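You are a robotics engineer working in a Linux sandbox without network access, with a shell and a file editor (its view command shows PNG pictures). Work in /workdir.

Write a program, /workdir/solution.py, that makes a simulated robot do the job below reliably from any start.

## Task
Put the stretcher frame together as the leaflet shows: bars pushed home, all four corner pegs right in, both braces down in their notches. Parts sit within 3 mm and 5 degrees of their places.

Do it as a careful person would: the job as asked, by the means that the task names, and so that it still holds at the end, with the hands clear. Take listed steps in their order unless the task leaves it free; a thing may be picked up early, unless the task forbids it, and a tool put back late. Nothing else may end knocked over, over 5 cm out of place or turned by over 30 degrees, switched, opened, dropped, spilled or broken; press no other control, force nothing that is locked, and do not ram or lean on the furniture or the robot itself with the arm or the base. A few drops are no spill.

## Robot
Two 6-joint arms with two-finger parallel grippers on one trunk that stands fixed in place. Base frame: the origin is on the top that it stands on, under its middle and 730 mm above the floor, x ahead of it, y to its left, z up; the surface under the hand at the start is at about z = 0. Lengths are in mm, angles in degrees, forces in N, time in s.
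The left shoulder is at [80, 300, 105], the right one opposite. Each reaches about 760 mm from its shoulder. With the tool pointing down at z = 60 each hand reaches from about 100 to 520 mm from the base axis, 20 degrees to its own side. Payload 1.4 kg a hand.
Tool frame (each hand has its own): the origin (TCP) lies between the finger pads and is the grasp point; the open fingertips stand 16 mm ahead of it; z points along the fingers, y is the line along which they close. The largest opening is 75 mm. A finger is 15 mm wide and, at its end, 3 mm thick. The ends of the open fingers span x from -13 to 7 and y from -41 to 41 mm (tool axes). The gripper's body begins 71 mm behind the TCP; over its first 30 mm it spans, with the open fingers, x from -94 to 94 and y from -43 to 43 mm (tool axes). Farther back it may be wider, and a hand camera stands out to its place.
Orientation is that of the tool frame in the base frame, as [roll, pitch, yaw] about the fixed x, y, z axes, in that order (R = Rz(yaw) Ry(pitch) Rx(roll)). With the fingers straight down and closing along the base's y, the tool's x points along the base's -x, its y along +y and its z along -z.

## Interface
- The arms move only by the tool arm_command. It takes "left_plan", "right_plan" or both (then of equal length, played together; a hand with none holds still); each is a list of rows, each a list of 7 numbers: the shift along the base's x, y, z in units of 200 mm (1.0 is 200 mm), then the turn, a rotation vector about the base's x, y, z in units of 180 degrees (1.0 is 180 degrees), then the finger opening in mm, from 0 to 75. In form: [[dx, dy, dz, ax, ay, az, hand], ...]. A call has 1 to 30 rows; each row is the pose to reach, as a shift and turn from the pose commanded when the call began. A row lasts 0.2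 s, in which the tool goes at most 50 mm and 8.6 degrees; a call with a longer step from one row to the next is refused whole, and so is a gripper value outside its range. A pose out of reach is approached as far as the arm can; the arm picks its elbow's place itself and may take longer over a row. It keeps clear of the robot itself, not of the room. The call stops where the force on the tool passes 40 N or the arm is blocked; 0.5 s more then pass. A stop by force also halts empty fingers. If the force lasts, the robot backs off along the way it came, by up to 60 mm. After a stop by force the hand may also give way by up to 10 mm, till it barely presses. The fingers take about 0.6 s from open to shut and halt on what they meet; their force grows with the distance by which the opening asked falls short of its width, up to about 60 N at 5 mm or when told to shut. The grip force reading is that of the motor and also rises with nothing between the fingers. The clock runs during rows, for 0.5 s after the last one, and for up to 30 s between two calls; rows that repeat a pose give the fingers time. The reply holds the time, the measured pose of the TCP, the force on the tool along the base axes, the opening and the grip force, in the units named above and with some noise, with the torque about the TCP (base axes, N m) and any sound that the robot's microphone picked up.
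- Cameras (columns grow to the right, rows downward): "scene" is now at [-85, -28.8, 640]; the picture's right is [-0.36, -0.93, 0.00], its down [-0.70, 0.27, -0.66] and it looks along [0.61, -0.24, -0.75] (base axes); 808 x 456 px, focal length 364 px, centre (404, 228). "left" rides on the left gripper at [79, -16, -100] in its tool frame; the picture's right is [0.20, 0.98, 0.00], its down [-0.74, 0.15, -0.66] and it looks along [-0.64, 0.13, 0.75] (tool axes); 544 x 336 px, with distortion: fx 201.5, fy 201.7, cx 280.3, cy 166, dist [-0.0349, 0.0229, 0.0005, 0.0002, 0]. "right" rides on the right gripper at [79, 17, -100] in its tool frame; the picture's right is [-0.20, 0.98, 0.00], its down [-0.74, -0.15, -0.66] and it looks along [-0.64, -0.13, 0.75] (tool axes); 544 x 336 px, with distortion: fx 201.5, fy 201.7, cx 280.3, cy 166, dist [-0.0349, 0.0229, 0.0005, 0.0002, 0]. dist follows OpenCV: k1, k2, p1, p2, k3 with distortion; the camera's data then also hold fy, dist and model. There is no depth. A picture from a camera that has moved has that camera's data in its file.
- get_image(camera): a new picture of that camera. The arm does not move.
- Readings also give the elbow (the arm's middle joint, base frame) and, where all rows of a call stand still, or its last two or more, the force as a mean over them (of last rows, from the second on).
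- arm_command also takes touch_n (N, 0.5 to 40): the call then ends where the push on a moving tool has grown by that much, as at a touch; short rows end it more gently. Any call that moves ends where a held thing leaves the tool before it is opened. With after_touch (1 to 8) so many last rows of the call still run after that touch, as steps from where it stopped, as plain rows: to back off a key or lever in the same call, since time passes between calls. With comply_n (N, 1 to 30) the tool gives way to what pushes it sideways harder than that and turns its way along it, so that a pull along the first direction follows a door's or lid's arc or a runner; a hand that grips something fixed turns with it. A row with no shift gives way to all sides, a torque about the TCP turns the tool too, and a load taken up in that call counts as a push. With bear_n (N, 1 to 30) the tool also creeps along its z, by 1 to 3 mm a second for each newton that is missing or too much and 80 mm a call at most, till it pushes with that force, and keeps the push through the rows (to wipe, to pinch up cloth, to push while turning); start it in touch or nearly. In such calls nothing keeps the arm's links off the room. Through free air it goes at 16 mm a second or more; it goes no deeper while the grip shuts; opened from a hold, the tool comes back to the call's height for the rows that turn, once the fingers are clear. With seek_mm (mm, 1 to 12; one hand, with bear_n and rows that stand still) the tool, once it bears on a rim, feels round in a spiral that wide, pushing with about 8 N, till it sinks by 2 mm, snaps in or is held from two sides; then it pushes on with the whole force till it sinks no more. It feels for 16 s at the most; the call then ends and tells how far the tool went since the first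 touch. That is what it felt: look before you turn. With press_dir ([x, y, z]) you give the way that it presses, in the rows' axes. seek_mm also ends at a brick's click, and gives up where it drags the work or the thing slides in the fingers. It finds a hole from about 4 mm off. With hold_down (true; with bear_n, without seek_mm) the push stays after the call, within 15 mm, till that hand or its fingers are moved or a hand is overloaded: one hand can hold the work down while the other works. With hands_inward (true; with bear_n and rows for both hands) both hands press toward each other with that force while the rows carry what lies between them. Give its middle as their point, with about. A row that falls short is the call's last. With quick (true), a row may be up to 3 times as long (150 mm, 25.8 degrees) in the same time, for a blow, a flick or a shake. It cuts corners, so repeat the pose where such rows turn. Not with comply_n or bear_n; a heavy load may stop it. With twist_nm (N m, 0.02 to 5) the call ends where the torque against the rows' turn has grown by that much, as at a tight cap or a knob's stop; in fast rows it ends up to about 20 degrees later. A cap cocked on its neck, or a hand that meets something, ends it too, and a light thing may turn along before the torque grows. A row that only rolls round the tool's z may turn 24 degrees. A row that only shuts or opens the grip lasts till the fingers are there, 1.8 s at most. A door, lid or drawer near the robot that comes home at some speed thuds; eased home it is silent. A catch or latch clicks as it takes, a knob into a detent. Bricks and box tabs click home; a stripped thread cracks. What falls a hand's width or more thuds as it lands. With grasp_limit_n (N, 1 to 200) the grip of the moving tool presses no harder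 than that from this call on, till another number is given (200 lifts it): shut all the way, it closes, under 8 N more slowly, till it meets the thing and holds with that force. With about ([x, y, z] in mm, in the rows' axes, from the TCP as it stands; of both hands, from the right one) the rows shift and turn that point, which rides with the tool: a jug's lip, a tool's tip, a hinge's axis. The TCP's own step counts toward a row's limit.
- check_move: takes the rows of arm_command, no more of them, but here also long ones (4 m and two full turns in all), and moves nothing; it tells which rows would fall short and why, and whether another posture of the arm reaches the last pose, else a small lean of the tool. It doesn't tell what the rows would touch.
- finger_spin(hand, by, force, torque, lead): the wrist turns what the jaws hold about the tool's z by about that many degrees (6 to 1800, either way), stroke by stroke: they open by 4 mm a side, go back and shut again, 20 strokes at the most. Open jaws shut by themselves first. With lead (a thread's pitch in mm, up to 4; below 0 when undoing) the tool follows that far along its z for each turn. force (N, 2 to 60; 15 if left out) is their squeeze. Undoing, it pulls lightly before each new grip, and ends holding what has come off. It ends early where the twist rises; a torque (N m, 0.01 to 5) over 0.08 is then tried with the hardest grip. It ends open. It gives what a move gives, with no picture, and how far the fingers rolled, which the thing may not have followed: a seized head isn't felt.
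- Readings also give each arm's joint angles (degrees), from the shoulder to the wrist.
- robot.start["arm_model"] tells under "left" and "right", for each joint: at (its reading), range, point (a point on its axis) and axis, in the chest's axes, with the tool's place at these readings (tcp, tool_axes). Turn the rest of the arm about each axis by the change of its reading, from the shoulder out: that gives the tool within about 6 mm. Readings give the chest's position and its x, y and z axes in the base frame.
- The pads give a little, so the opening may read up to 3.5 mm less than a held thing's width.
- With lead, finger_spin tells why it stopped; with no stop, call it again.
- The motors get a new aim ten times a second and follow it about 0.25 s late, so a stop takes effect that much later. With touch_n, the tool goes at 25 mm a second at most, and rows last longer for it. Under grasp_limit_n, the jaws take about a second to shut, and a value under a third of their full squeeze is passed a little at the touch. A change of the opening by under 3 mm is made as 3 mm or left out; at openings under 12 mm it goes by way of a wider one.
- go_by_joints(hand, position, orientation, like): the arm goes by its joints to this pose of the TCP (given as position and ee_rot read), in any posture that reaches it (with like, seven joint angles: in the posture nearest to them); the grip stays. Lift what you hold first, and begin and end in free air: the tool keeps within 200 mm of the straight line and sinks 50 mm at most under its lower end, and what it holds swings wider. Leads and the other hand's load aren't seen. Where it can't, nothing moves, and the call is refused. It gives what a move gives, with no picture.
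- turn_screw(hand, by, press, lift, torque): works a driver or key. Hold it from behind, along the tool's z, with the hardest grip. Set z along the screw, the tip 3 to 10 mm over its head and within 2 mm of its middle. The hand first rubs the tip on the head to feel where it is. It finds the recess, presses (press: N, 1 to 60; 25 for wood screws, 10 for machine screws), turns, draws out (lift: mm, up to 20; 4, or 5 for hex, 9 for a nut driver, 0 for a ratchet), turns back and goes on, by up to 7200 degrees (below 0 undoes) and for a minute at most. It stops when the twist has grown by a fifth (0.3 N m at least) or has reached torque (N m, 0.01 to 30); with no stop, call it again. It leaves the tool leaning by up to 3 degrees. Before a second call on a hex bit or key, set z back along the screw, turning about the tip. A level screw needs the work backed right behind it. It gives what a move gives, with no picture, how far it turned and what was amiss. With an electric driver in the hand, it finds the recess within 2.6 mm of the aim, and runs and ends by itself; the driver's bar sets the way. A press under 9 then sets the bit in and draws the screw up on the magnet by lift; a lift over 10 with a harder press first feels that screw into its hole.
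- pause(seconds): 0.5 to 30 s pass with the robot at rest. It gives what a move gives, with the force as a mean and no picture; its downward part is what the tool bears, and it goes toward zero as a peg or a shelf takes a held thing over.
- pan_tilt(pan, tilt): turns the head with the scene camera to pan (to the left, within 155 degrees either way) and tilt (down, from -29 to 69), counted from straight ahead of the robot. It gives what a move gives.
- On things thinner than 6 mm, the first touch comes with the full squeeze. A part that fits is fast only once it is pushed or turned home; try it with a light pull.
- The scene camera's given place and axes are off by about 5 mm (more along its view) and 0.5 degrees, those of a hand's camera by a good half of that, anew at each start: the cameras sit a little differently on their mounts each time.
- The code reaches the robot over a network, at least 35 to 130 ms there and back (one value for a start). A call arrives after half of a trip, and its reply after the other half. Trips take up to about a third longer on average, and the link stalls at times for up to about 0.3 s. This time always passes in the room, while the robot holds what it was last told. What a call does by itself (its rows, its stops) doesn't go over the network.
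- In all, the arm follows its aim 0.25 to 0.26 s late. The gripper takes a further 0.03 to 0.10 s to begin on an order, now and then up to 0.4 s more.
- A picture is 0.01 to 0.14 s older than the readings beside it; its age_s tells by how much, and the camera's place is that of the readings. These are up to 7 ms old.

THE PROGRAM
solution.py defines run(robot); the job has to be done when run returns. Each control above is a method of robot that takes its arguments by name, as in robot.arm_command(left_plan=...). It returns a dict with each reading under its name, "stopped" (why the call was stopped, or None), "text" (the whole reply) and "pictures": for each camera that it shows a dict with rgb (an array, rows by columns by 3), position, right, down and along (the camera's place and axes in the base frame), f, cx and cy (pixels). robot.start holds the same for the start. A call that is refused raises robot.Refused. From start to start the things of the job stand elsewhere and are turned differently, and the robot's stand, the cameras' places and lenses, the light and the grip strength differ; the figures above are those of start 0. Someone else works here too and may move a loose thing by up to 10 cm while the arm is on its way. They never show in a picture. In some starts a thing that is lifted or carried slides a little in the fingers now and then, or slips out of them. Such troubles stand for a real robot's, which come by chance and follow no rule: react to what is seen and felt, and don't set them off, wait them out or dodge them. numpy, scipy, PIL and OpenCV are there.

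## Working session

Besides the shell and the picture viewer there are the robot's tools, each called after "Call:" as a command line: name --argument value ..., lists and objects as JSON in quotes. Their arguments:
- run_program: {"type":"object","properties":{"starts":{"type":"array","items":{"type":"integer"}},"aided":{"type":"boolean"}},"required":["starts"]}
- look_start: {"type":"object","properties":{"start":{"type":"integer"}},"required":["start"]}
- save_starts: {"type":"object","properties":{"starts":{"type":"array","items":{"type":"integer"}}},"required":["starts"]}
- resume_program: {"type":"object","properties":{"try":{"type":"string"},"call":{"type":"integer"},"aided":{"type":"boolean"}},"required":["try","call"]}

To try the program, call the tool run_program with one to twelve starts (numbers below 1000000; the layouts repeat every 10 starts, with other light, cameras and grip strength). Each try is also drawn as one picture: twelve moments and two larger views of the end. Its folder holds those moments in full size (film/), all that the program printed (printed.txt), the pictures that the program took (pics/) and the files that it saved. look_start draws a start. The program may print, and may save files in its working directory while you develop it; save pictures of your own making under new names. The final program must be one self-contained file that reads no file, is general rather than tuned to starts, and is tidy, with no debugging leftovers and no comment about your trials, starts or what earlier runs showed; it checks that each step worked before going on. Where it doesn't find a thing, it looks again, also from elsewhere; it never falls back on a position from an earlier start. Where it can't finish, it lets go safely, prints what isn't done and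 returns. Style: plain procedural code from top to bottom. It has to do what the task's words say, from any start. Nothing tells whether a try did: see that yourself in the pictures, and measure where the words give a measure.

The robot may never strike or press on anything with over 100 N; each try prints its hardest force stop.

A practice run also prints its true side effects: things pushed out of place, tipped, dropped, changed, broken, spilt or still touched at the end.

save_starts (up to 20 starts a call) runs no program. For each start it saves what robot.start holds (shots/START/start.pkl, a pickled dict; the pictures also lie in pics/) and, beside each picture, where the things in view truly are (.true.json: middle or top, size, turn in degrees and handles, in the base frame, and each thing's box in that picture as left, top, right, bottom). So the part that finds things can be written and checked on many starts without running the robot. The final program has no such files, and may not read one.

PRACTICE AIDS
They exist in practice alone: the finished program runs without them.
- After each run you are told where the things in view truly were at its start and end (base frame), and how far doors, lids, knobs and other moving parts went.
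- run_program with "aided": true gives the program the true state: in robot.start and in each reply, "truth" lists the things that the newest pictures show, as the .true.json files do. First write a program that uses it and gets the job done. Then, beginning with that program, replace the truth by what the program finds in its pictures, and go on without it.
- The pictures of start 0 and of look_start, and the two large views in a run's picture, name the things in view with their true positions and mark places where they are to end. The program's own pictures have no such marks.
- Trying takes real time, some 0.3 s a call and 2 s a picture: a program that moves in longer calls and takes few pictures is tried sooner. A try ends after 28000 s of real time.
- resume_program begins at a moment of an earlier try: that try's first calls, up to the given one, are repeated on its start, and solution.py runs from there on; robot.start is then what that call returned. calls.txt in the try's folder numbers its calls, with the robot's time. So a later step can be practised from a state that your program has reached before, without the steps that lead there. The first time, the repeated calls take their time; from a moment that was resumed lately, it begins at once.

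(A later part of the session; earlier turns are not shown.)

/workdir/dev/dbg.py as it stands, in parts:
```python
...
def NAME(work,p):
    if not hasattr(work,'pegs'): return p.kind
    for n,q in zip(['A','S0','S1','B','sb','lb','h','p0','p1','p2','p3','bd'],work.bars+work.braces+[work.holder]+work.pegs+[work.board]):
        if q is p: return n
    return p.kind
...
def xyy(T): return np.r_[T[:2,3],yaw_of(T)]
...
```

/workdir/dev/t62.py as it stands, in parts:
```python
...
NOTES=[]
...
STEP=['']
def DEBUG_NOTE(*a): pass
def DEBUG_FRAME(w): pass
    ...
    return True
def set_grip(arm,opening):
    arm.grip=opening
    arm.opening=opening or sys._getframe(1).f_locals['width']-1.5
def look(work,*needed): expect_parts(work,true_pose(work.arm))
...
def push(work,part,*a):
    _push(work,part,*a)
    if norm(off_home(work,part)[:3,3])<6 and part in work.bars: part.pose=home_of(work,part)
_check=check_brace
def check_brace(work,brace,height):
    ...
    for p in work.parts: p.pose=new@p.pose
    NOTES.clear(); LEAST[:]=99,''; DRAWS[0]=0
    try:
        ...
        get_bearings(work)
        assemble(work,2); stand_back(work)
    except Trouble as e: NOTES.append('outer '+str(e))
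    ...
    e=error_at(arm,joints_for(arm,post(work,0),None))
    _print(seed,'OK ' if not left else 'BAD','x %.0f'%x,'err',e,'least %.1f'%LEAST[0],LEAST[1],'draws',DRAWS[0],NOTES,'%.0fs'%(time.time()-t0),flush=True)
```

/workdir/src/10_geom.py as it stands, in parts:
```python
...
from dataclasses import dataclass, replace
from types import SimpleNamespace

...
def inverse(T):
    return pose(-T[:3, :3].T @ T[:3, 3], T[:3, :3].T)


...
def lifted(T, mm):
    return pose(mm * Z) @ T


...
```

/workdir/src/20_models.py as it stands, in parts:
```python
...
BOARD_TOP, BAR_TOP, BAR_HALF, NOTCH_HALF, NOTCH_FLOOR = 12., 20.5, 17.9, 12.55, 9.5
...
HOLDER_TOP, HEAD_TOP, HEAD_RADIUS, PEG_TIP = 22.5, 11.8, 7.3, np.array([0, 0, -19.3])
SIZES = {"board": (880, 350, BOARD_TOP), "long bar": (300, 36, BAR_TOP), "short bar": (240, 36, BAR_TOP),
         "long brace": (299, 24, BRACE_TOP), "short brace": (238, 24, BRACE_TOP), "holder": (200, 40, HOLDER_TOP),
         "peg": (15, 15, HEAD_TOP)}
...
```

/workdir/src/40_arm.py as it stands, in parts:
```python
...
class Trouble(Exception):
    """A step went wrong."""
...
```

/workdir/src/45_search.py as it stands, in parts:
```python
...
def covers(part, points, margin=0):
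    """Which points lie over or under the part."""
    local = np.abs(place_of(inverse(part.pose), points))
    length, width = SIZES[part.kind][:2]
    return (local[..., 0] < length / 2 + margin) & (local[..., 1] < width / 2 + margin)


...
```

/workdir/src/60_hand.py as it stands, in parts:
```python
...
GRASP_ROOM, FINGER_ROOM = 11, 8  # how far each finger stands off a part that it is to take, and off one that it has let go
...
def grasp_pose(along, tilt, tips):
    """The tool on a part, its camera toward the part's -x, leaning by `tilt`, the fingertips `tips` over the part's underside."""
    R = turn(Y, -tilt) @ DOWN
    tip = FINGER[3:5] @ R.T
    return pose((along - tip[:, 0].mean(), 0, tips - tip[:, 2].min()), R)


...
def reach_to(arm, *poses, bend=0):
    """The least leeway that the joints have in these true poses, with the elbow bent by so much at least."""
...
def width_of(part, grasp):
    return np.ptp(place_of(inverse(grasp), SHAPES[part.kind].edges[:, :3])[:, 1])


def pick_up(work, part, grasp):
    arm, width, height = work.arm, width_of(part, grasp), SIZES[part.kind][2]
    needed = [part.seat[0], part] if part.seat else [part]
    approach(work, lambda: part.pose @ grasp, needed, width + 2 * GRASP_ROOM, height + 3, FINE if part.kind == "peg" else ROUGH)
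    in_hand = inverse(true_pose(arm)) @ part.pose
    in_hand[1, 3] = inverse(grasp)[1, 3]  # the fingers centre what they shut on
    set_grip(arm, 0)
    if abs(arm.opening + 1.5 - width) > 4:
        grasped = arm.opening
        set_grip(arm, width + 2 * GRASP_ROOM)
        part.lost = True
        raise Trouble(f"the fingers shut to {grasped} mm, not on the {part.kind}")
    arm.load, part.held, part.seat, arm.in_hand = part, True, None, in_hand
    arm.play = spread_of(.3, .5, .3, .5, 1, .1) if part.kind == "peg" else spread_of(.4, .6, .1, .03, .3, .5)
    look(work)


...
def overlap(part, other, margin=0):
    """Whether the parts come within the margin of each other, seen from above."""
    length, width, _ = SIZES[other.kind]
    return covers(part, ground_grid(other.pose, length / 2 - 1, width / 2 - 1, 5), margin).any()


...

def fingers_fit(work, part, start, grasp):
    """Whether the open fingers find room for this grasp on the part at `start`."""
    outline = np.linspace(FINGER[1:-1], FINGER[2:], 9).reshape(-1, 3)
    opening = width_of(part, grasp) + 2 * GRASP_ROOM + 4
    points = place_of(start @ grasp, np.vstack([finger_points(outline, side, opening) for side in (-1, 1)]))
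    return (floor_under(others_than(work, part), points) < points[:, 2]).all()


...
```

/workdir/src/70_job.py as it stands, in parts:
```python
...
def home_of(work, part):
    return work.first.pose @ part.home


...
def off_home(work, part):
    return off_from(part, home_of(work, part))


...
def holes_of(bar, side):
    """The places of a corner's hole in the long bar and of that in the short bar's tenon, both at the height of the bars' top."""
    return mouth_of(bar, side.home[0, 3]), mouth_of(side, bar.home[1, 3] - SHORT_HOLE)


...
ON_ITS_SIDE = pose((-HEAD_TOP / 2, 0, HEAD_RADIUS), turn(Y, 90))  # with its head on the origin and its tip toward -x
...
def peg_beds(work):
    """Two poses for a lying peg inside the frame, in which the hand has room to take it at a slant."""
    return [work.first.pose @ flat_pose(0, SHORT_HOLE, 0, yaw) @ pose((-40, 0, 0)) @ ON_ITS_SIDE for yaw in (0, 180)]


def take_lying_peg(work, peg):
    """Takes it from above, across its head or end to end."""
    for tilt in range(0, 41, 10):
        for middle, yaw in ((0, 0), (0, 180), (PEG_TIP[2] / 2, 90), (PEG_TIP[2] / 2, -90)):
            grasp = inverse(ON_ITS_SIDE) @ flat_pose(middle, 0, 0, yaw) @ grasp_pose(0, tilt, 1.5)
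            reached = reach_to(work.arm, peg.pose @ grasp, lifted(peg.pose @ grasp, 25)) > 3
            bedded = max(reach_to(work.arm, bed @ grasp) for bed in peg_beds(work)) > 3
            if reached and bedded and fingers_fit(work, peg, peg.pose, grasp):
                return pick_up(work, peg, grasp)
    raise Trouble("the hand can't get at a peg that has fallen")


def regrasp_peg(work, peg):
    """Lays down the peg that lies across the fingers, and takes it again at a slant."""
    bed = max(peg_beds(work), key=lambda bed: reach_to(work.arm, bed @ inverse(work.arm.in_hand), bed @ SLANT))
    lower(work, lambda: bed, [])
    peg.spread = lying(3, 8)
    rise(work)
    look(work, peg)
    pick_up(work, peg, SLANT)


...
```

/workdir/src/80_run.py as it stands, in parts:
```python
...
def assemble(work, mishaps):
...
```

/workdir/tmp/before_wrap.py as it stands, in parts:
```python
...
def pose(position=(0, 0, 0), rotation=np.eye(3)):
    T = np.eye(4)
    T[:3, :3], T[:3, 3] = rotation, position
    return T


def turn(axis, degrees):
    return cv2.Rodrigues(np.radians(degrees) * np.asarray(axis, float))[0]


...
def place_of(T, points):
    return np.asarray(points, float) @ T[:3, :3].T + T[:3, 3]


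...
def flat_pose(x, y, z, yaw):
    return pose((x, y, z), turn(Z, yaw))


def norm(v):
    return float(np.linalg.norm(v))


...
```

```bash
cd /workdir && sed 's/^def DEBUG_NOTE(\*a): pass/def DEBUG_NOTE(*a): _print(*a)/; s/assemble(work,2)/assemble(work,5)/' dev/t62.py > tmp/t62v.py && python3 tmp/t62v.py 125 126 1.2 | cut -c1-200 | head -30
```

```text
second [375.6 -79.  -88.9] wide [ 505.1 -246.1]
second [-1.4 40.4  0. ] wide [-1.4  1.4]
second [-1.4 40.4  0. ] wide [-1.4  1.4]
second [-1.4 40.4  0. ] wide [-1.4  1.4]
second [-1.4 40.4  0. ] wide [-1.4  1.4]
second [-1.4 40.4  0. ] wide [-1.4  1.4]
second [-1.4 40.4  0. ] wide [-1.4  1.4]
second [-1.4 40.4  0. ] wide [-1.4  1.4]
second [-1.4 40.4  0. ] wide [-1.4  1.4]
second [-1.4 40.4  0. ] wide [-1.4  1.4]
second [-1.4 40.4  0. ] wide [-1.4  1.4]
second [-1.4 40.4  0. ] wide [-1.4  1.4]
second [-1.4 40.4  0. ] wide [-1.4  1.4]
second [-1.4 40.4  0. ] wide [-1.4  1.4]
second [-1.4 40.4  0. ] wide [-1.4  1.4]
second [-1.4 40.4  0. ] wide [-1.4  1.4]
second [-1.4 40.4  0. ] wide [-1.4  1.4]
second [-1.4 40.4  0. ] wide [-1.4  1.4]
second [-1.4 40.4  0. ] wide [-1.4  1.4]
second [-1.4 40.4  0. ] wide [-1.4  1.4]
second [-1.4 40.4  0. ] wide [-1.4  1.4]
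second [-1.4 40.4  0. ] wide [-1.4  1.4]
second [-1.4 40.4  0. ] wide [-1.4  1.4]
second [-1.4 40.4  0. ] wide [-1.4  1.4]
second [-1.4 40.4  0. ] wide [-1.4  1.4]
second [-1.4 40.4  0. ] wide [-1.4  1.4]
second [-1.4 40.4  0. ] wide [-1.4  1.4]
second [-1.4 40.4  0. ] wide [-1.4  1.4]
125 BAD x 377 err [ -3.  -40.7  37.6   0.   -8.4  -5.4] least 3.1 /glide<<module> draws 0 ["Trouble: a short bar doesn't go home in the first long bar @a short bar isn't home", "Trouble: a short bar d
```

```bash
cd /workdir && python3 - <<'EOF'
s=open('dev/t62.py').read()
s=s.replace("""    if norm(off_home(work,part)[:3,3])<6 and part in work.bars: part.pose=home_of(work,part)
""","""    if part in work.sides and off_home(work,part)[0,3]<0: part.pose=part.pose@pose(-off_home(work,part)[0,3]*X)
    if part is work.second and norm(off_home(work,part)[:3,3])<6:
        for b in work.bars[1:]: off_home(work,b); b.pose=home_of(work,b)
""")
s=s.replace("    NOTES.clear();","""    what=''
    if sys.argv[4]=='move':
        part=(work.bars+work.braces+[work.holder])[seed//2%7]; old=part.pose
        for _ in range(200):
            a=rng.uniform(0,2*np.pi); r=rng.uniform(40,100)
            part.pose=pose((r*np.cos(a),r*np.sin(a),0))@old@pose(rotation=turn(Z,rng.uniform(-12,12)))
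            L,W,_h=SIZES[part.kind]
            if covers(work.board,place_of(part.pose,[(s*L/4,t*W/2,0) for s in (-1,1) for t in (-1,1)])).all() and not any(overlap(part,o,2) for o in work.bars+work.braces+[work.holder] if o is not part): break
        else: part.pose=old
        what=f'{NAME(work,part)} {xyy(part.pose)}'
    FALL=[sys.argv[4]=='peg']
    def DEBUG_STEP(w,name):
        STEP[0]=name
        global what
        if FALL[0] and 'corner peg' in name:
            FALL[0]=False; peg=w.pegs[seed%4]; a=peg.pose[:3,3]; b=holes_of(*w.corners[seed//4%4])[0]
            for _ in range(200):
                at=a+(b-a)*rng.uniform(0,1)+rng.normal(size=3)*20
                T=flat_pose(*at[:2],BOARD_TOP,rng.uniform(0,360))@ON_ITS_SIDE
                pts=place_of(T,[(0,0,12),(0,0,0),(0,0,-19)])
                if covers(w.board,pts,-8).all() and not any(covers(o,pts,8).any() for o in w.bars+w.braces+[w.holder]): break
            peg.pose,peg.seat=T,None; what=f'peg {T[:2,3]}'
            raise Trouble('DROP')
    NOTES.clear();""")
s=s.replace("DRAWS[0],NOTES,","DRAWS[0],[n for n in NOTES if 'DROP' not in n][:2],what,").replace("assemble(work,2)","assemble(work,4)")
s=s.replace("""def set_grip(arm,opening):
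    arm.grip=opening
    arm.opening=opening or sys._getframe(1).f_locals['width']-1.5""","""def set_grip(arm,opening):
    arm.grip=opening
    arm.opening=opening or sys._getframe(1).f_locals['width']-1.5""")
open('dev/t63.py','w').write(s)
EOF
(timeout 560 python3 dev/t63.py 0 70 1.0 move > tmp/m0.txt 2>&1 &  timeout 560 python3 dev/t63.py 100 180 1.0 peg > tmp/m1.txt 2>&1; wait); wc -l tmp/m0.txt tmp/m1.txt; cat tmp/m0.txt tmp/m1.txt | grep -v 'OK.*draws 0 \[\]' | cut -c1-330 | head -50
```

```text
   70 tmp/m0.txt
   80 tmp/m1.txt
  150 total
5 OK  x 377 err [ -4.3 -24.   13.    0.6  -1.5  -2.1] least 5.9 the long brace isn't down/glide<<module> draws 1 [] S1 [ 376.9 -591.4   -1.7] 5s
14 OK  x 449 err [29.9 10.8  2.5 -0.3 -5.8 -1.8] least 1.4 the second long bar isn't home/glide<travel draws 1 [] A [ 379.9 -361.2  -92.1] 24s
20 OK  x 417 err [-13.8 -12.4 -18.4   0.6   4.6   0.3] least 1.4 the second long bar isn't home/glide<travel draws 1 [] B [ 432.6 -744.6  179.2] 41s
34 OK  x 405 err [-17.1   1.5  -5.2  -1.2   3.4   0.9] least 1.2 the second long bar isn't home/glide<travel draws 1 [] B [ 500.8 -685.9 -176.1] 20s
62 OK  x 443 err [  0.  -20.5  16.6   1.   -4.8  -1.4] least 1.2 the second long bar isn't home/glide<travel draws 1 [] B [ 491.8 -682.6 -176.9] 62s
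108 OK  x 442 err [-15.1  25.4 -11.4   0.9   0.4   4.1] least 1.2 the second long bar isn't home/glide<rise draws 1 [] peg [ 513.2 -105.1] 24s
132 OK  x 448 err [ 10.8 -15.3  16.1  -0.4  -4.3   1.2] least 1.5 the second long bar isn't home/glide<travel draws 1 [] peg [ 398.3 -272.2] 25s
134 BAD x 404 err [-0.3  1.8  3.1  1.1 -1.8  2.3] least 1.1 the second long bar isn't home/glide<travel draws 0 ["Trouble: the hand can't get at a peg that has fallen @a peg has fallen", "Trouble: the hand can't get at a peg that has fallen @a peg has fallen"] peg [374.6 -26.8] 3s
139 BAD x 362 err [  7.1 -20.7  -0.7  -0.7  -2.7  -3.2] least 3.2 the long brace isn't down/glide<<module> draws 0 ["Trouble: the hand can't get at a peg that has fallen @a peg has fallen", "Trouble: the hand can't get at a peg that has fallen @a peg has fallen"] peg [ 398.8 -135.8] 3s
154 BAD x 446 err [ 8.2  2.7 -3.3 -0.2 -2.7  2.6] least 1.2 the second long bar isn't home/glide<rise draws 1 ["Trouble: the hand can't get at a peg that has fallen @a peg has fallen", "Trouble: the hand can't get at a peg that has fallen @a peg has fallen"] peg [ 474.2 -143.3] 22s
160 BAD x 421 err [ 14.7 -16.    0.4   0.2   0.7   0.6] least 5.1 the second long bar isn't home/glide<travel draws 0 ["Trouble: the hand can't get at a peg that has fallen @a peg has fallen", "Trouble: the hand can't get at a peg that has fallen @a peg has fallen"] peg [463.2  19.8] 3s
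```

```bash
cd /workdir && python3 - <<'EOF'
p='src/60_hand.py'
s=open(p).read()
s=s.replace("def pick_up(work, part, grasp):","def pick_up(work, part, grasp, room=GRASP_ROOM):")
s=s.replace("needed, width + 2 * GRASP_ROOM, height + 3,","needed, width + 2 * room, height + 3,")
s=s.replace("        set_grip(arm, width + 2 * GRASP_ROOM)\n","        set_grip(arm, width + 2 * room)\n")
s=s.replace("def fingers_fit(work, part, start, grasp):","def fingers_fit(work, part, start, grasp, room=GRASP_ROOM):")
s=s.replace("opening = width_of(part, grasp) + 2 * GRASP_ROOM + 4","opening = width_of(part, grasp) + 2 * room + 4")
open(p,'w').write(s)
p='src/70_job.py'
s=open(p).read()
old=s[s.index('def take_lying_peg'):s.index('def regrasp_peg')]
new='''def take_lying_peg(work, peg):
    """Takes it from above, across its head or end to end; close to other parts, with the fingers less wide open."""
    for room, tilt in product((GRASP_ROOM, 6, 3), range(0, 41, 10)):
        for middle, yaw in ((0, 0), (0, 180), (PEG_TIP[2] / 2, 90), (PEG_TIP[2] / 2, -90)):
            grasp = inverse(ON_ITS_SIDE) @ flat_pose(middle, 0, 0, yaw) @ grasp_pose(0, tilt, 1.5)
            reached = reach_to(work.arm, peg.pose @ grasp, lifted(peg.pose @ grasp, 25)) > 3
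            bedded = max(reach_to(work.arm, bed @ grasp) for bed in peg_beds(work)) > 3
            if reached and bedded and fingers_fit(work, peg, peg.pose, grasp, room):
                return pick_up(work, peg, grasp, room)
    raise Trouble("the hand can't get at a peg that has fallen")


'''
open(p,'w').write(s.replace(old,new))
p='src/10_geom.py'
s=open(p).read()
s=s.replace("from types import","from itertools import product\nfrom types import")
open(p,'w').write(s)
EOF
./mk e4; sed -i 's/covers(o,pts,8)/covers(o,pts,7.5)/' dev/t63.py; for s in 134 139 154 160; do python3 dev/t63.py $s $((s+1)) 1.0 peg | cut -c1-300; done; head -c 1500 dev/e12.py; echo ....; head -c 1500 dev/e13.py; echo ....;  head -c 1500 dev/e14.py; echo ....; head -c 1500 dev/e15.py
```

```text
134 OK  x 404 err [-0.3  1.8  3.1  1.1 -1.8  2.3] least 1.1 the long brace isn't down/glide<rise draws 0 [] peg [374.6 -26.8] 4s
139 OK  x 362 err [  7.1 -20.7  -0.7  -0.7  -2.7  -3.2] least 3.2 /glide<<module> draws 0 [] peg [ 398.8 -135.8] 3s
154 OK  x 446 err [ 8.2  2.7 -3.3 -0.2 -2.7  2.6] least 1.1 a peg has fallen/glide<travel draws 1 [] peg [ 474.2 -143.3] 24s
160 OK  x 421 err [ 14.7 -16.    0.4   0.2   0.7   0.6] least 1.2 the short brace isn't down/glide<rise draws 0 [] peg [463.2  19.8] 4s

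CK='__CK__'
LOUD=False
class TLog(Log):
    def __getattr__(s,name):
        call=Log.__getattr__(s,name)
        def c(**kw):
            r=call(**kw)
            if 'truth' in r: TLog.truth=r['truth']
            return r
        return c
def truth_of(name):
    t=TLog.truth
    t=t['things'] if isinstance(t,dict) else t
    return [(x['centre'][2],x['tilt'],x['foot_top_z']) for x in t if x['name']==name]
def relook(work,brace,h):
    unsettle(work.bars + work.braces, 2, .6)
    lay_flat(brace, BOARD_TOP + BRACE_SEAT+h)
    brace.spread = spread_about(brace.pose, spread_of(1.5, 1.5, 3, 1, 1.2, .4), brace)
    look_over(work, brace)
def sweep(work, brace, way, side):
    arm=work.arm
    beside = lambda: brace_goal(work, brace) @ way @ pose((-LAP_LEAD, -4.5 * side, BAR_TOP - BRACE_SEAT))
    aim = lambda mm: lifted(beside(), mm) @ inverse(arm.in_hand)
    bring(work, aim, [])
    servo(work, lambda: aim(3), [], (1,1,1,1,.7,.4), arm.in_hand[:3, 3])
    t0=truth_of('long cross brace')
    sink(work, brace.pose[2, 3] - beside()[2, 3] + .5)
    let_go(work)
    arm.robot.get_image(camera='right'); t1=truth_of('long cross brace')
    here, across = true_pose(arm), side * beside()[:3, 1]
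    glide(arm, pose(18 * across - 4 * Z) @ here, 2.5, False)
    went=(true_pose(arm)-here)[:3,3]@across
    glide(arm, pose(8 * across - 4 * Z) @ here, 3, False)
    brace.pose=pose((went-8)*across)@brace.pose
    for part in work.bars + work.braces[:1]: part.pose=pose(max(went-13,0)*across)@par....

CK='__CK__'
LOUD=False
def run(robot):
    robot=Log(robot); work=LOAD(robot,CK); arm=work.arm
    look_over(work)
    lasts=[]
    for k,(share,corner) in enumerate(((.25,0),(.45,1),(.65,2),(.85,3))):
        peg=work.pegs[k]; hole=holes_of(work,*work.corners[corner])[0]
        take_peg(work,peg,hole)
        rise(work)
        class Dropper:
            Refused=robot.Refused
            def arm_command(s,right_plan):
                for row in right_plan[int(share*(len(right_plan)-4)):]: row[6]=30.
                return robot.arm_command(right_plan=right_plan)
        arm.robot=Dropper()
        glide(arm,high_over(arm,upright(arm,hole-PEG_TIP)),25)
        arm.robot=robot; arm.grip=30.
        peg.pose=true_pose(arm)@arm.in_hand; peg.held=False; peg.lost=True; arm.load=None
        robot.pause(seconds=3)
        glide(arm,post(work,-42),25)
        t=robot.get_image(camera='scene')['truth']; t=t['things'] if isinstance(t,dict) else t
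        _print('  ',peg.pose[:3,3],[(x['centre'],x['yaw'],x['tilt']) for x in t if x['name']=='corner peg'])
    get_bearings(work)
    SAVE(work,str(Log.n))
    out=[]
    for attempt in (1,2,3):
        views,known=survey(work,attempt)
        out.append(([{k:v for k,v in vars(view).items() if k not in('debug','light','rgb')} for view in views],[(p.kind,p.pose) for p in known]))
    pickle.dump((out,t,[p.pose for p in work.pegs]),open('surveys.pkl','wb'))
....

CK='__CK__'
LOUD=False
KIND={'long bar':'long stretcher bar','short brace':'short cross brace','long brace':'long cross brace'}
_survey=survey; LAST=[]
def survey(work,attempt):
    views,known=_survey(work,attempt)
    LAST.append(([{**vars(v),'rgb':v.rgb.astype(np.uint8),'light':None,'tone':None,'debug':None} for v in views],[{**vars(p),'seat':None,'name':NAME(work,p)} for p in work.parts]))
    return views,known
def run(robot):
    robot=Log(robot); work=LOAD(robot,CK); arm=work.arm
    look_over(work)
    part=steps_left(work)[0][1][0]; start=part.pose; home=home_of(work,part)@pose((0,41*(part is work.second),0))
    for k,share in enumerate(SHARES):
      try:
        way=take(work,part,home,-30,35)
        rise(work); look(work)
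        if k==0: a=true_pose(arm)@arm.in_hand; b=high_over(arm,home@way@inverse(arm.in_hand))@arm.in_hand
        def at(s):
            T=nudged(a,s*gap(b,a))
            if T[:3,0]@(true_pose(arm)@arm.in_hand)[:3,0]<0: T=T@HALF_TURN
            return T@inverse(arm.in_hand)
        glide(arm,at(share-.05),25)
        goal=at(share+.01); held=arm.in_hand
        arm.load,part.held,part.lost,arm.grip=None,False,True,SIZES[part.kind][1]+8.
        glide(arm,goal,12)
        part.pose=true_pose(arm)@held; prior=part.pose; LAST.clear()
        try: recover(work)
        except Trouble as e: _print('Trouble',e)
        t=robot.get_image(camera='scene')['truth']; t=t['things'] if isinstance(t,dict) else t
        x=min((x for x in t if x['name']==K....

CK='__CK__'
LOUD=True
def run(robot):
    robot=Log(robot); work=LOAD(robot,CK)
    global fit_short_brace
    def fit_short_brace(*a): raise SystemExit
    try: assemble(work,5)
    except SystemExit: pass
    print('left',[s[0] for s in steps_left(work)]); robot.get_image(camera='scene')
```

Call:
run_program --starts '[140,141,142,143,144,146,147,149,157,159,169,179]'

```text
start 140: the program ran to its end; ended at 965 s after 583 calls; force stops 0; side effects: none; picture: runs/056_start140/film.png
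truly, at the start (base frame, mm): long stretcher bar middle [250.0, -305.0, 23.0], turned 90.0 degrees; long stretcher bar middle [375.0, -680.0, 23.0], turned -179.0 degrees; short stretcher bar middle [385.0, -530.0, 23.0], turned 88.0 degrees; short stretcher bar middle [365.0, -80.0, 23.0], turned 92.0 degrees; short cross brace middle [375.0, -605.0, 18.0], turned 180.0 degrees; long cross brace middle [375.0, -5.0, 18.0], turned 180.0 degrees; corner peg middle [460.0, 80.0, 32.0], turned 90.0 degrees; corner peg middle [410.0, 80.0, 32.0], turned 90.0 degrees; corner peg middle [360.0, 80.0, 32.0], turned 90.0 degrees; corner peg middle [310.0, 80.0, 32.0], turned 90.0 degrees; leaflet middle [17.0, -629.0, 133.0], turned 89.0 degrees; peg holder middle [385.0, 80.0, 24.0], turned 90.0 degrees; work board middle [375.0, -305.0, 6.0], turned 90.0 degrees
truly, at the end (base frame, mm): long stretcher bar middle [249.0, -306.0, 23.0], turned 90.0 degrees; long stretcher bar middle [453.0, -304.0, 23.0], turned 90.0 degrees; short stretcher bar middle [352.0, -437.0, 23.0], turned 90.0 degrees; short stretcher bar middle [350.0, -173.0, 23.0], turned 90.0 degrees; short cross brace middle [351.0, -305.0, 28.0], turned -180.0 degrees; long cross brace middle [351.0, -306.0, 28.0], turned 90.0 degrees; corner peg middle [454.0, -436.0, 30.0], turned 26.0 degrees; corner peg middle [452.0, -172.0, 30.0], turned 60.0 degrees; corner peg middle [250.0, -438.0, 30.0], turned 0.0 degrees; corner peg middle [248.0, -174.0, 30.0], turned 66.0 degrees; peg holder middle [385.0, 80.0, 24.0], turned 90.0 degrees; work board middle [375.0, -305.0, 6.0], turned 90.0 degrees; leaflet middle [17.0, -629.0, 133.0], turned 89.0 degrees
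[582] The frame is together.

start 141: the program ran to its end; ended at 1005 s after 605 calls; force stops 0; side effects: none; picture: runs/056_start141/film.png
truly, at the start (base frame, mm): long stretcher bar middle [251.0, -314.0, 23.0], turned 89.0 degrees; long stretcher bar middle [369.0, -691.0, 23.0], turned 180.0 degrees; short stretcher bar middle [382.0, -542.0, 23.0], turned 87.0 degrees; short stretcher bar middle [371.0, -91.0, 23.0], turned 91.0 degrees; short cross brace middle [371.0, -616.0, 18.0], turned 179.0 degrees; long cross brace middle [382.0, -16.0, 18.0], turned 179.0 degrees; corner peg middle [469.0, 67.0, 32.0], turned 89.0 degrees; corner peg middle [419.0, 68.0, 32.0], turned 89.0 degrees; corner peg middle [369.0, 69.0, 32.0], turned 89.0 degrees; corner peg middle [319.0, 70.0, 32.0], turned 89.0 degrees; work board middle [376.0, -316.0, 6.0], turned 89.0 degrees; peg holder middle [394.0, 68.0, 24.0], turned 89.0 degrees
truly, at the end (base frame, mm): long stretcher bar middle [248.0, -320.0, 23.0], turned 89.0 degrees; long stretcher bar middle [452.0, -323.0, 23.0], turned 89.0 degrees; short stretcher bar middle [348.0, -453.0, 23.0], turned 89.0 degrees; short stretcher bar middle [352.0, -189.0, 23.0], turned 89.0 degrees; short cross brace middle [350.0, -322.0, 28.0], turned 179.0 degrees; long cross brace middle [350.0, -322.0, 28.0], turned 89.0 degrees; corner peg middle [450.0, -455.0, 30.0], turned 22.0 degrees; corner peg middle [454.0, -191.0, 30.0], turned 44.0 degrees; corner peg middle [246.0, -452.0, 30.0], turned 2.0 degrees; corner peg middle [250.0, -188.0, 30.0], turned 74.0 degrees; peg holder middle [396.0, 70.0, 24.0], turned 89.0 degrees; work board middle [376.0, -316.0, 6.0], turned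 89.0 degrees; leaflet middle [24.0, -613.0, 133.0], turned 89.0 degrees
[604] The frame is together.

start 142: the program ran to its end; ended at 1016 s after 612 calls; force stops 0; side effects: none; picture: runs/056_start142/film.png
truly, at the start (base frame, mm): long stretcher bar middle [254.0, -312.0, 23.0], turned 90.0 degrees; long stretcher bar middle [382.0, -686.0, 23.0], turned -179.0 degrees; short stretcher bar middle [391.0, -536.0, 23.0], turned 88.0 degrees; short stretcher bar middle [368.0, -86.0, 23.0], turned 92.0 degrees; short cross brace middle [381.0, -611.0, 18.0], turned -180.0 degrees; long cross brace middle [377.0, -11.0, 18.0], turned -180.0 degrees; corner peg middle [462.0, 75.0, 32.0], turned 90.0 degrees; corner peg middle [412.0, 75.0, 32.0], turned 90.0 degrees; corner peg middle [362.0, 74.0, 32.0], turned 90.0 degrees; corner peg middle [312.0, 74.0, 32.0], turned 90.0 degrees; work board middle [379.0, -311.0, 6.0], turned 90.0 degrees; peg holder middle [387.0, 74.0, 24.0], turned 90.0 degrees
truly, at the end (base frame, mm): long stretcher bar middle [253.0, -311.0, 23.0], turned 90.0 degrees; long stretcher bar middle [458.0, -311.0, 23.0], turned 90.0 degrees; short stretcher bar middle [355.0, -443.0, 23.0], turned 90.0 degrees; short stretcher bar middle [355.0, -179.0, 23.0], turned 90.0 degrees; short cross brace middle [355.0, -312.0, 28.0], turned 180.0 degrees; long cross brace middle [356.0, -312.0, 28.0], turned 90.0 degrees; corner peg middle [457.0, -443.0, 30.0], turned 29.0 degrees; corner peg middle [457.0, -179.0, 30.0], turned 64.0 degrees; corner peg middle [253.0, -443.0, 30.0], turned 3.0 degrees; corner peg middle [254.0, -179.0, 30.0], turned 73.0 degrees; peg holder middle [391.0, 75.0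, 24.0], turned 91.0 degrees; work board middle [379.0, -311.0, 6.0], turned 90.0 degrees; leaflet middle [45.0, -623.0, 133.0], turned 84.0 degrees
[611] The frame is together.

start 143: the program ran to its end; ended at 1108 s after 666 calls; force stops 0; side effects: none; picture: runs/056_start143/film.png
truly, at the start (base frame, mm): long stretcher bar middle [250.0, -305.0, 23.0], turned 90.0 degrees; long stretcher bar middle [375.0, -680.0, 23.0], turned -179.0 degrees; short stretcher bar middle [385.0, -530.0, 23.0], turned 88.0 degrees; short stretcher bar middle [365.0, -80.0, 23.0], turned 92.0 degrees; short cross brace middle [375.0, -605.0, 18.0], turned 180.0 degrees; long cross brace middle [375.0, -5.0, 18.0], turned 180.0 degrees; corner peg middle [460.0, 80.0, 32.0], turned 90.0 degrees; corner peg middle [410.0, 80.0, 32.0], turned 90.0 degrees; corner peg middle [360.0, 80.0, 32.0], turned 90.0 degrees; corner peg middle [310.0, 80.0, 32.0], turned 90.0 degrees; work board middle [375.0, -305.0, 6.0], turned 90.0 degrees; peg holder middle [385.0, 80.0, 24.0], turned 90.0 degrees
truly, at the end (base frame, mm): long stretcher bar middle [250.0, -307.0, 23.0], turned 90.0 degrees; long stretcher bar middle [454.0, -308.0, 23.0], turned 90.0 degrees; short stretcher bar middle [352.0, -440.0, 23.0], turned 90.0 degrees; short stretcher bar middle [353.0, -175.0, 23.0], turned 90.0 degrees; short cross brace middle [352.0, -308.0, 28.0], turned 180.0 degrees; long cross brace middle [353.0, -308.0, 28.0], turned 90.0 degrees; corner peg middle [453.0, -440.0, 30.0], turned 25.0 degrees; corner peg middle [455.0, -176.0, 30.0], turned 55.0 degrees; corner peg middle [249.0, -439.0, 30.0], turned 6.0 degrees; corner peg middle [251.0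, -175.0, 30.0], turned 74.0 degrees; peg holder middle [387.0, 81.0, 24.0], turned 90.0 degrees; work board middle [375.0, -305.0, 6.0], turned 90.0 degrees; leaflet middle [65.0, -661.0, 133.0], turned 95.0 degrees
[665] The frame is together.

start 144: the program ran to its end; ended at 1272 s after 776 calls; force stops 0; side effects: none; picture: runs/056_start144/film.png
truly, at the start (base frame, mm): long stretcher bar middle [250.0, -305.0, 23.0], turned 90.0 degrees; long stretcher bar middle [375.0, -680.0, 23.0], turned -179.0 degrees; short stretcher bar middle [385.0, -530.0, 23.0], turned 88.0 degrees; short stretcher bar middle [365.0, -80.0, 23.0], turned 92.0 degrees; short cross brace middle [375.0, -605.0, 18.0], turned 180.0 degrees; long cross brace middle [375.0, -5.0, 18.0], turned 180.0 degrees; corner peg middle [460.0, 80.0, 32.0], turned 90.0 degrees; corner peg middle [410.0, 80.0, 32.0], turned 90.0 degrees; corner peg middle [360.0, 80.0, 32.0], turned 90.0 degrees; corner peg middle [310.0, 80.0, 32.0], turned 90.0 degrees; work board middle [375.0, -305.0, 6.0], turned 90.0 degrees; peg holder middle [385.0, 80.0, 24.0], turned 90.0 degrees
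truly, at the end (base frame, mm): long stretcher bar middle [250.0, -310.0, 23.0], turned 91.0 degrees; long stretcher bar middle [454.0, -308.0, 23.0], turned 91.0 degrees; short stretcher bar middle [354.0, -441.0, 23.0], turned 91.0 degrees; short stretcher bar middle [350.0, -177.0, 23.0], turned 91.0 degrees; short cross brace middle [352.0, -309.0, 28.0], turned -179.0 degrees; long cross brace middle [352.0, -309.0, 28.0], turned 91.0 degrees; corner peg middle [456.0, -440.0, 30.0], turned 16.0 degrees; corner peg middle [452.0, -175.0, 30.0], turned 49.0 degrees; corner peg middle [252.0, -442.0, 30.0], turned 16.0 degrees; corner peg middle [248.0, -178.0, 30.0], turned 76.0 degrees; peg holder middle [385.0, 79.0, 24.0], turned 89.0 degrees; work board middle [375.0, -305.0, 6.0], turned 90.0 degrees; leaflet middle [23.0, -642.0, 133.0], turned 96.0 degrees
[536] Trouble: the short brace isn't down
[775] The frame is together.

start 146: the program ran to its end; ended at 1253 s after 798 calls; force stops 0; side effects: none; picture: runs/056_start146/film.png
truly, at the start (base frame, mm): long stretcher bar middle [249.0, -296.0, 23.0], turned 91.0 degrees; long stretcher bar middle [380.0, -669.0, 23.0], turned -178.0 degrees; short stretcher bar middle [387.0, -519.0, 23.0], turned 89.0 degrees; short stretcher bar middle [360.0, -69.0, 23.0], turned 93.0 degrees; short cross brace middle [379.0, -594.0, 18.0], turned -179.0 degrees; long cross brace middle [369.0, 6.0, 18.0], turned -179.0 degrees; corner peg middle [452.0, 93.0, 32.0], turned 91.0 degrees; corner peg middle [402.0, 92.0, 32.0], turned 91.0 degrees; corner peg middle [352.0, 91.0, 32.0], turned 91.0 degrees; corner peg middle [302.0, 90.0, 32.0], turned 91.0 degrees; work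 board middle [374.0, -294.0, 6.0], turned 91.0 degrees; peg holder middle [377.0, 91.0, 24.0], turned 91.0 degrees
truly, at the end (base frame, mm): long stretcher bar middle [249.0, -295.0, 23.0], turned 91.0 degrees; long stretcher bar middle [454.0, -292.0, 23.0], turned 91.0 degrees; short stretcher bar middle [353.0, -425.0, 23.0], turned 91.0 degrees; short stretcher bar middle [349.0, -162.0, 23.0], turned 91.0 degrees; short cross brace middle [351.0, -294.0, 28.0], turned -179.0 degrees; long cross brace middle [351.0, -294.0, 28.0], turned 91.0 degrees; corner peg middle [456.0, -424.0, 30.0], turned 28.0 degrees; corner peg middle [451.0, -160.0, 30.0], turned 60.0 degrees; corner peg middle [251.0, -427.0, 30.0], turned 9.0 degrees; corner peg middle [247.0, -163.0, 30.0], turned 75.0 degrees; peg holder middle [381.0, 95.0, 24.0], turned 90.0 degrees; work board middle [374.0, -294.0, 6.0], turned 91.0 degrees; leaflet middle [39.0, -645.0, 133.0], turned 84.0 degrees
[91] Trouble: the short bar isn't where it was
[102] found S1 [ 392.9 -522.5   -1.1] -> [ 448.1 -484.2   -2.6] 12.0 [-177.4  129. ]
[797] The frame is together.

start 147: the program ran to its end; ended at 1018 s after 594 calls; force stops 0; side effects: none; picture: runs/056_start147/film.png
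truly, at the start (base frame, mm): long stretcher bar middle [247.0, -304.0, 23.0], turned 90.0 degrees; long stretcher bar middle [372.0, -679.0, 23.0], turned -179.0 degrees; short stretcher bar middle [382.0, -529.0, 23.0], turned 88.0 degrees; short stretcher bar middle [363.0, -79.0, 23.0], turned 92.0 degrees; short cross brace middle [372.0, -604.0, 18.0], turned 180.0 degrees; long cross brace middle [373.0, -4.0, 18.0], turned 180.0 degrees; corner peg middle [458.0, 80.0, 32.0], turned 90.0 degrees; corner peg middle [408.0, 81.0, 32.0], turned 90.0 degrees; corner peg middle [358.0, 81.0, 32.0], turned 90.0 degrees; corner peg middle [308.0, 81.0, 32.0], turned 90.0 degrees; leaflet middle [29.0, -624.0, 133.0], turned 78.0 degrees; peg holder middle [383.0, 81.0, 24.0], turned 90.0 degrees; work board middle [372.0, -304.0, 6.0], turned 90.0 degrees
truly, at the end (base frame, mm): long stretcher bar middle [245.0, -302.0, 23.0], turned 89.0 degrees; long stretcher bar middle [450.0, -306.0, 23.0], turned 89.0 degrees; short stretcher bar middle [346.0, -436.0, 23.0], turned 89.0 degrees; short stretcher bar middle [349.0, -171.0, 23.0], turned 89.0 degrees; short cross brace middle [347.0, -304.0, 28.0], turned 179.0 degrees; long cross brace middle [347.0, -305.0, 28.0], turned 89.0 degrees; corner peg middle [448.0, -438.0, 30.0], turned 25.0 degrees; corner peg middle [452.0, -173.0, 30.0], turned 73.0 degrees; corner peg middle [244.0, -434.0, 30.0], turned 2.0 degrees; corner peg middle [247.0, -170.0, 30.0], turned 74.0 degrees; peg holder middle [385.0, 81.0, 24.0], turned 89.0 degrees; work board middle [372.0, -304.0, 6.0], turned 90.0 degrees; leaflet middle [29.0, -624.0, 133.0], turned 78.0 degrees
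[490] Trouble: the short brace isn't down
[593] The frame is together.

start 149: the program ran to its end; ended at 1162 s after 724 calls; force stops 0; side effects: none; picture: runs/056_start149/film.png
truly, at the start (base frame, mm): long stretcher bar middle [250.0, -305.0, 23.0], turned 90.0 degrees; long stretcher bar middle [375.0, -680.0, 23.0], turned -179.0 degrees; short stretcher bar middle [385.0, -530.0, 23.0], turned 88.0 degrees; short stretcher bar middle [365.0, -80.0, 23.0], turned 92.0 degrees; short cross brace middle [375.0, -605.0, 18.0], turned 180.0 degrees; long cross brace middle [375.0, -5.0, 18.0], turned 180.0 degrees; corner peg middle [460.0, 80.0, 32.0], turned 90.0 degrees; corner peg middle [410.0, 80.0, 32.0], turned 90.0 degrees; corner peg middle [360.0, 80.0, 32.0], turned 90.0 degrees; corner peg middle [310.0, 80.0, 32.0], turned 90.0 degrees; leaflet middle [45.0, -662.0, 133.0], turned 88.0 degrees; peg holder middle [385.0, 80.0, 24.0], turned 90.0 degrees; work board middle [375.0, -305.0, 6.0], turned 90.0 degrees
truly, at the end (base frame, mm): long stretcher bar middle [248.0, -308.0, 23.0], turned 90.0 degrees; long stretcher bar middle [453.0, -307.0, 23.0], turned 90.0 degrees; short stretcher bar middle [350.0, -440.0, 23.0], turned 90.0 degrees; short stretcher bar middle [351.0, -176.0, 23.0], turned 90.0 degrees; short cross brace middle [351.0, -308.0, 28.0], turned -180.0 degrees; long cross brace middle [351.0, -309.0, 28.0], turned 90.0 degrees; corner peg middle [453.0, -440.0, 30.0], turned 23.0 degrees; corner peg middle [453.0, -175.0, 30.0], turned 60.0 degrees; corner peg middle [248.0, -441.0, 30.0], turned 10.0 degrees; corner peg middle [248.0, -176.0, 30.0], turned 75.0 degrees; peg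 holder middle [388.0, 80.0, 24.0], turned 90.0 degrees; work board middle [375.0, -305.0, 6.0], turned 90.0 degrees; leaflet middle [45.0, -662.0, 133.0], turned 88.0 degrees
[723] The frame is together.

start 157: the program ran to its end; ended at 944 s after 542 calls; force stops 0; side effects: none; picture: runs/056_start157/film.png
truly, at the start (base frame, mm): long stretcher bar middle [247.0, -304.0, 23.0], turned 90.0 degrees; long stretcher bar middle [372.0, -679.0, 23.0], turned -179.0 degrees; short stretcher bar middle [382.0, -529.0, 23.0], turned 88.0 degrees; short stretcher bar middle [363.0, -79.0, 23.0], turned 92.0 degrees; short cross brace middle [372.0, -604.0, 18.0], turned 180.0 degrees; long cross brace middle [373.0, -4.0, 18.0], turned 180.0 degrees; corner peg middle [458.0, 80.0, 32.0], turned 90.0 degrees; corner peg middle [408.0, 81.0, 32.0], turned 90.0 degrees; corner peg middle [358.0, 81.0, 32.0], turned 90.0 degrees; corner peg middle [308.0, 81.0, 32.0], turned 90.0 degrees; leaflet middle [29.0, -624.0, 133.0], turned 78.0 degrees; peg holder middle [383.0, 81.0, 24.0], turned 90.0 degrees; work board middle [372.0, -304.0, 6.0], turned 90.0 degrees
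truly, at the end (base frame, mm): long stretcher bar middle [247.0, -307.0, 23.0], turned 90.0 degrees; long stretcher bar middle [451.0, -307.0, 23.0], turned 90.0 degrees; short stretcher bar middle [349.0, -439.0, 23.0], turned 90.0 degrees; short stretcher bar middle [349.0, -175.0, 23.0], turned 90.0 degrees; short cross brace middle [349.0, -307.0, 28.0], turned -180.0 degrees; long cross brace middle [349.0, -308.0, 28.0], turned 90.0 degrees; corner peg middle [451.0, -439.0, 30.0], turned 27.0 degrees; corner peg middle [451.0, -175.0, 30.0], turned 59.0 degrees; corner peg middle [247.0, -439.0, 30.0], turned 1.0 degrees; corner peg middle [247.0, -175.0, 30.0], turned 75.0 degrees; peg holder middle [385.0, 81.0, 24.0], turned 90.0 degrees; work board middle [372.0, -304.0, 6.0], turned 90.0 degrees; leaflet middle [29.0, -624.0, 133.0], turned 78.0 degrees
[541] The frame is together.

start 159: the program ran to its end; ended at 1126 s after 702 calls; force stops 0; side effects: none; picture: runs/056_start159/film.png
truly, at the start (base frame, mm): long stretcher bar middle [250.0, -305.0, 23.0], turned 90.0 degrees; long stretcher bar middle [375.0, -680.0, 23.0], turned -179.0 degrees; short stretcher bar middle [385.0, -530.0, 23.0], turned 88.0 degrees; short stretcher bar middle [365.0, -80.0, 23.0], turned 92.0 degrees; short cross brace middle [375.0, -605.0, 18.0], turned 180.0 degrees; long cross brace middle [375.0, -5.0, 18.0], turned 180.0 degrees; corner peg middle [460.0, 80.0, 32.0], turned 90.0 degrees; corner peg middle [410.0, 80.0, 32.0], turned 90.0 degrees; corner peg middle [360.0, 80.0, 32.0], turned 90.0 degrees; corner peg middle [310.0, 80.0, 32.0], turned 90.0 degrees; leaflet middle [45.0, -662.0, 133.0], turned 88.0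 degrees; peg holder middle [385.0, 80.0, 24.0], turned 90.0 degrees; work board middle [375.0, -305.0, 6.0], turned 90.0 degrees
truly, at the end (base frame, mm): long stretcher bar middle [248.0, -302.0, 23.0], turned 90.0 degrees; long stretcher bar middle [452.0, -301.0, 23.0], turned 90.0 degrees; short stretcher bar middle [350.0, -433.0, 23.0], turned 90.0 degrees; short stretcher bar middle [349.0, -169.0, 23.0], turned 90.0 degrees; short cross brace middle [350.0, -302.0, 28.0], turned -180.0 degrees; long cross brace middle [350.0, -302.0, 28.0], turned 90.0 degrees; corner peg middle [453.0, -433.0, 30.0], turned 28.0 degrees; corner peg middle [451.0, -168.0, 30.0], turned 65.0 degrees; corner peg middle [249.0, -434.0, 30.0], turned 0.0 degrees; corner peg middle [247.0, -170.0, 30.0], turned 68.0 degrees; peg holder middle [387.0, 80.0, 24.0], turned 90.0 degrees; work board middle [375.0, -305.0, 6.0], turned 90.0 degrees; leaflet middle [45.0, -662.0, 133.0], turned 88.0 degrees
[701] The frame is together.

start 169: the program ran to its end; ended at 1027 s after 633 calls; force stops 0; side effects: none; picture: runs/056_start169/film.png
truly, at the start (base frame, mm): long stretcher bar middle [250.0, -305.0, 23.0], turned 90.0 degrees; long stretcher bar middle [375.0, -680.0, 23.0], turned -179.0 degrees; short stretcher bar middle [385.0, -530.0, 23.0], turned 88.0 degrees; short stretcher bar middle [365.0, -80.0, 23.0], turned 92.0 degrees; short cross brace middle [375.0, -605.0, 18.0], turned 180.0 degrees; long cross brace middle [375.0, -5.0, 18.0], turned 180.0 degrees; corner peg middle [460.0, 80.0, 32.0], turned 90.0 degrees; corner peg middle [410.0, 80.0, 32.0], turned 90.0 degrees; corner peg middle [360.0, 80.0, 32.0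], turned 90.0 degrees; corner peg middle [310.0, 80.0, 32.0], turned 90.0 degrees; leaflet middle [45.0, -662.0, 133.0], turned 88.0 degrees; peg holder middle [385.0, 80.0, 24.0], turned 90.0 degrees; work board middle [375.0, -305.0, 6.0], turned 90.0 degrees
truly, at the end (base frame, mm): long stretcher bar middle [247.0, -308.0, 23.0], turned 90.0 degrees; long stretcher bar middle [452.0, -308.0, 23.0], turned 90.0 degrees; short stretcher bar middle [349.0, -440.0, 23.0], turned 90.0 degrees; short stretcher bar middle [349.0, -176.0, 23.0], turned 90.0 degrees; short cross brace middle [349.0, -309.0, 28.0], turned -180.0 degrees; long cross brace middle [349.0, -309.0, 28.0], turned 90.0 degrees; corner peg middle [451.0, -440.0, 30.0], turned 25.0 degrees; corner peg middle [452.0, -176.0, 30.0], turned 53.0 degrees; corner peg middle [247.0, -440.0, 30.0], turned 1.0 degrees; corner peg middle [248.0, -176.0, 30.0], turned 75.0 degrees; peg holder middle [386.0, 82.0, 24.0], turned 90.0 degrees; work board middle [375.0, -305.0, 6.0], turned 90.0 degrees; leaflet middle [45.0, -662.0, 133.0], turned 88.0 degrees
[632] The frame is together.

start 179: the program ran to its end; ended at 955 s after 576 calls; force stops 0; side effects: none; picture: runs/056_start179/film.png
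truly, at the start (base frame, mm): long stretcher bar middle [250.0, -305.0, 23.0], turned 90.0 degrees; long stretcher bar middle [375.0, -680.0, 23.0], turned -179.0 degrees; short stretcher bar middle [385.0, -530.0, 23.0], turned 88.0 degrees; short stretcher bar middle [365.0, -80.0, 23.0], turned 92.0 degrees; short cross brace middle [375.0, -605.0, 18.0], turned 180.0 degrees; long cross brace middle [375.0, -5.0, 18.0], turned 180.0 degrees; corner peg middle [460.0, 80.0, 32.0], turned 90.0 degrees; corner peg middle [410.0, 80.0, 32.0], turned 90.0 degrees; corner peg middle [360.0, 80.0, 32.0], turned 90.0 degrees; corner peg middle [310.0, 80.0, 32.0], turned 90.0 degrees; leaflet middle [45.0, -662.0, 133.0], turned 88.0 degrees; peg holder middle [385.0, 80.0, 24.0], turned 90.0 degrees; work board middle [375.0, -305.0, 6.0], turned 90.0 degrees
truly, at the end (base frame, mm): long stretcher bar middle [250.0, -306.0, 23.0], turned 90.0 degrees; long stretcher bar middle [454.0, -307.0, 23.0], turned 90.0 degrees; short stretcher bar middle [351.0, -438.0, 23.0], turned 90.0 degrees; short stretcher bar middle [352.0, -174.0, 23.0], turned 90.0 degrees; short cross brace middle [352.0, -307.0, 28.0], turned 180.0 degrees; long cross brace middle [352.0, -307.0, 28.0], turned 90.0 degrees; corner peg middle [454.0, -439.0, 30.0], turned 27.0 degrees; corner peg middle [454.0, -174.0, 30.0], turned 58.0 degrees; corner peg middle [250.0, -438.0, 30.0], turned 3.0 degrees; corner peg middle [250.0, -174.0, 30.0], turned 66.0 degrees; peg holder middle [390.0, 82.0, 24.0], turned 90.0 degrees; work board middle [375.0, -305.0, 6.0], turned 90.0 degrees; leaflet middle [45.0, -662.0, 133.0], turned 88.0 degrees
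[16] Trouble: the short bar isn't where it was
[27] found S0 [365.8 -76.7   1.9] -> [ 415.3 -157.3    4. ] 12.0 [-301.9  135.6]
[575] The frame is together.
```

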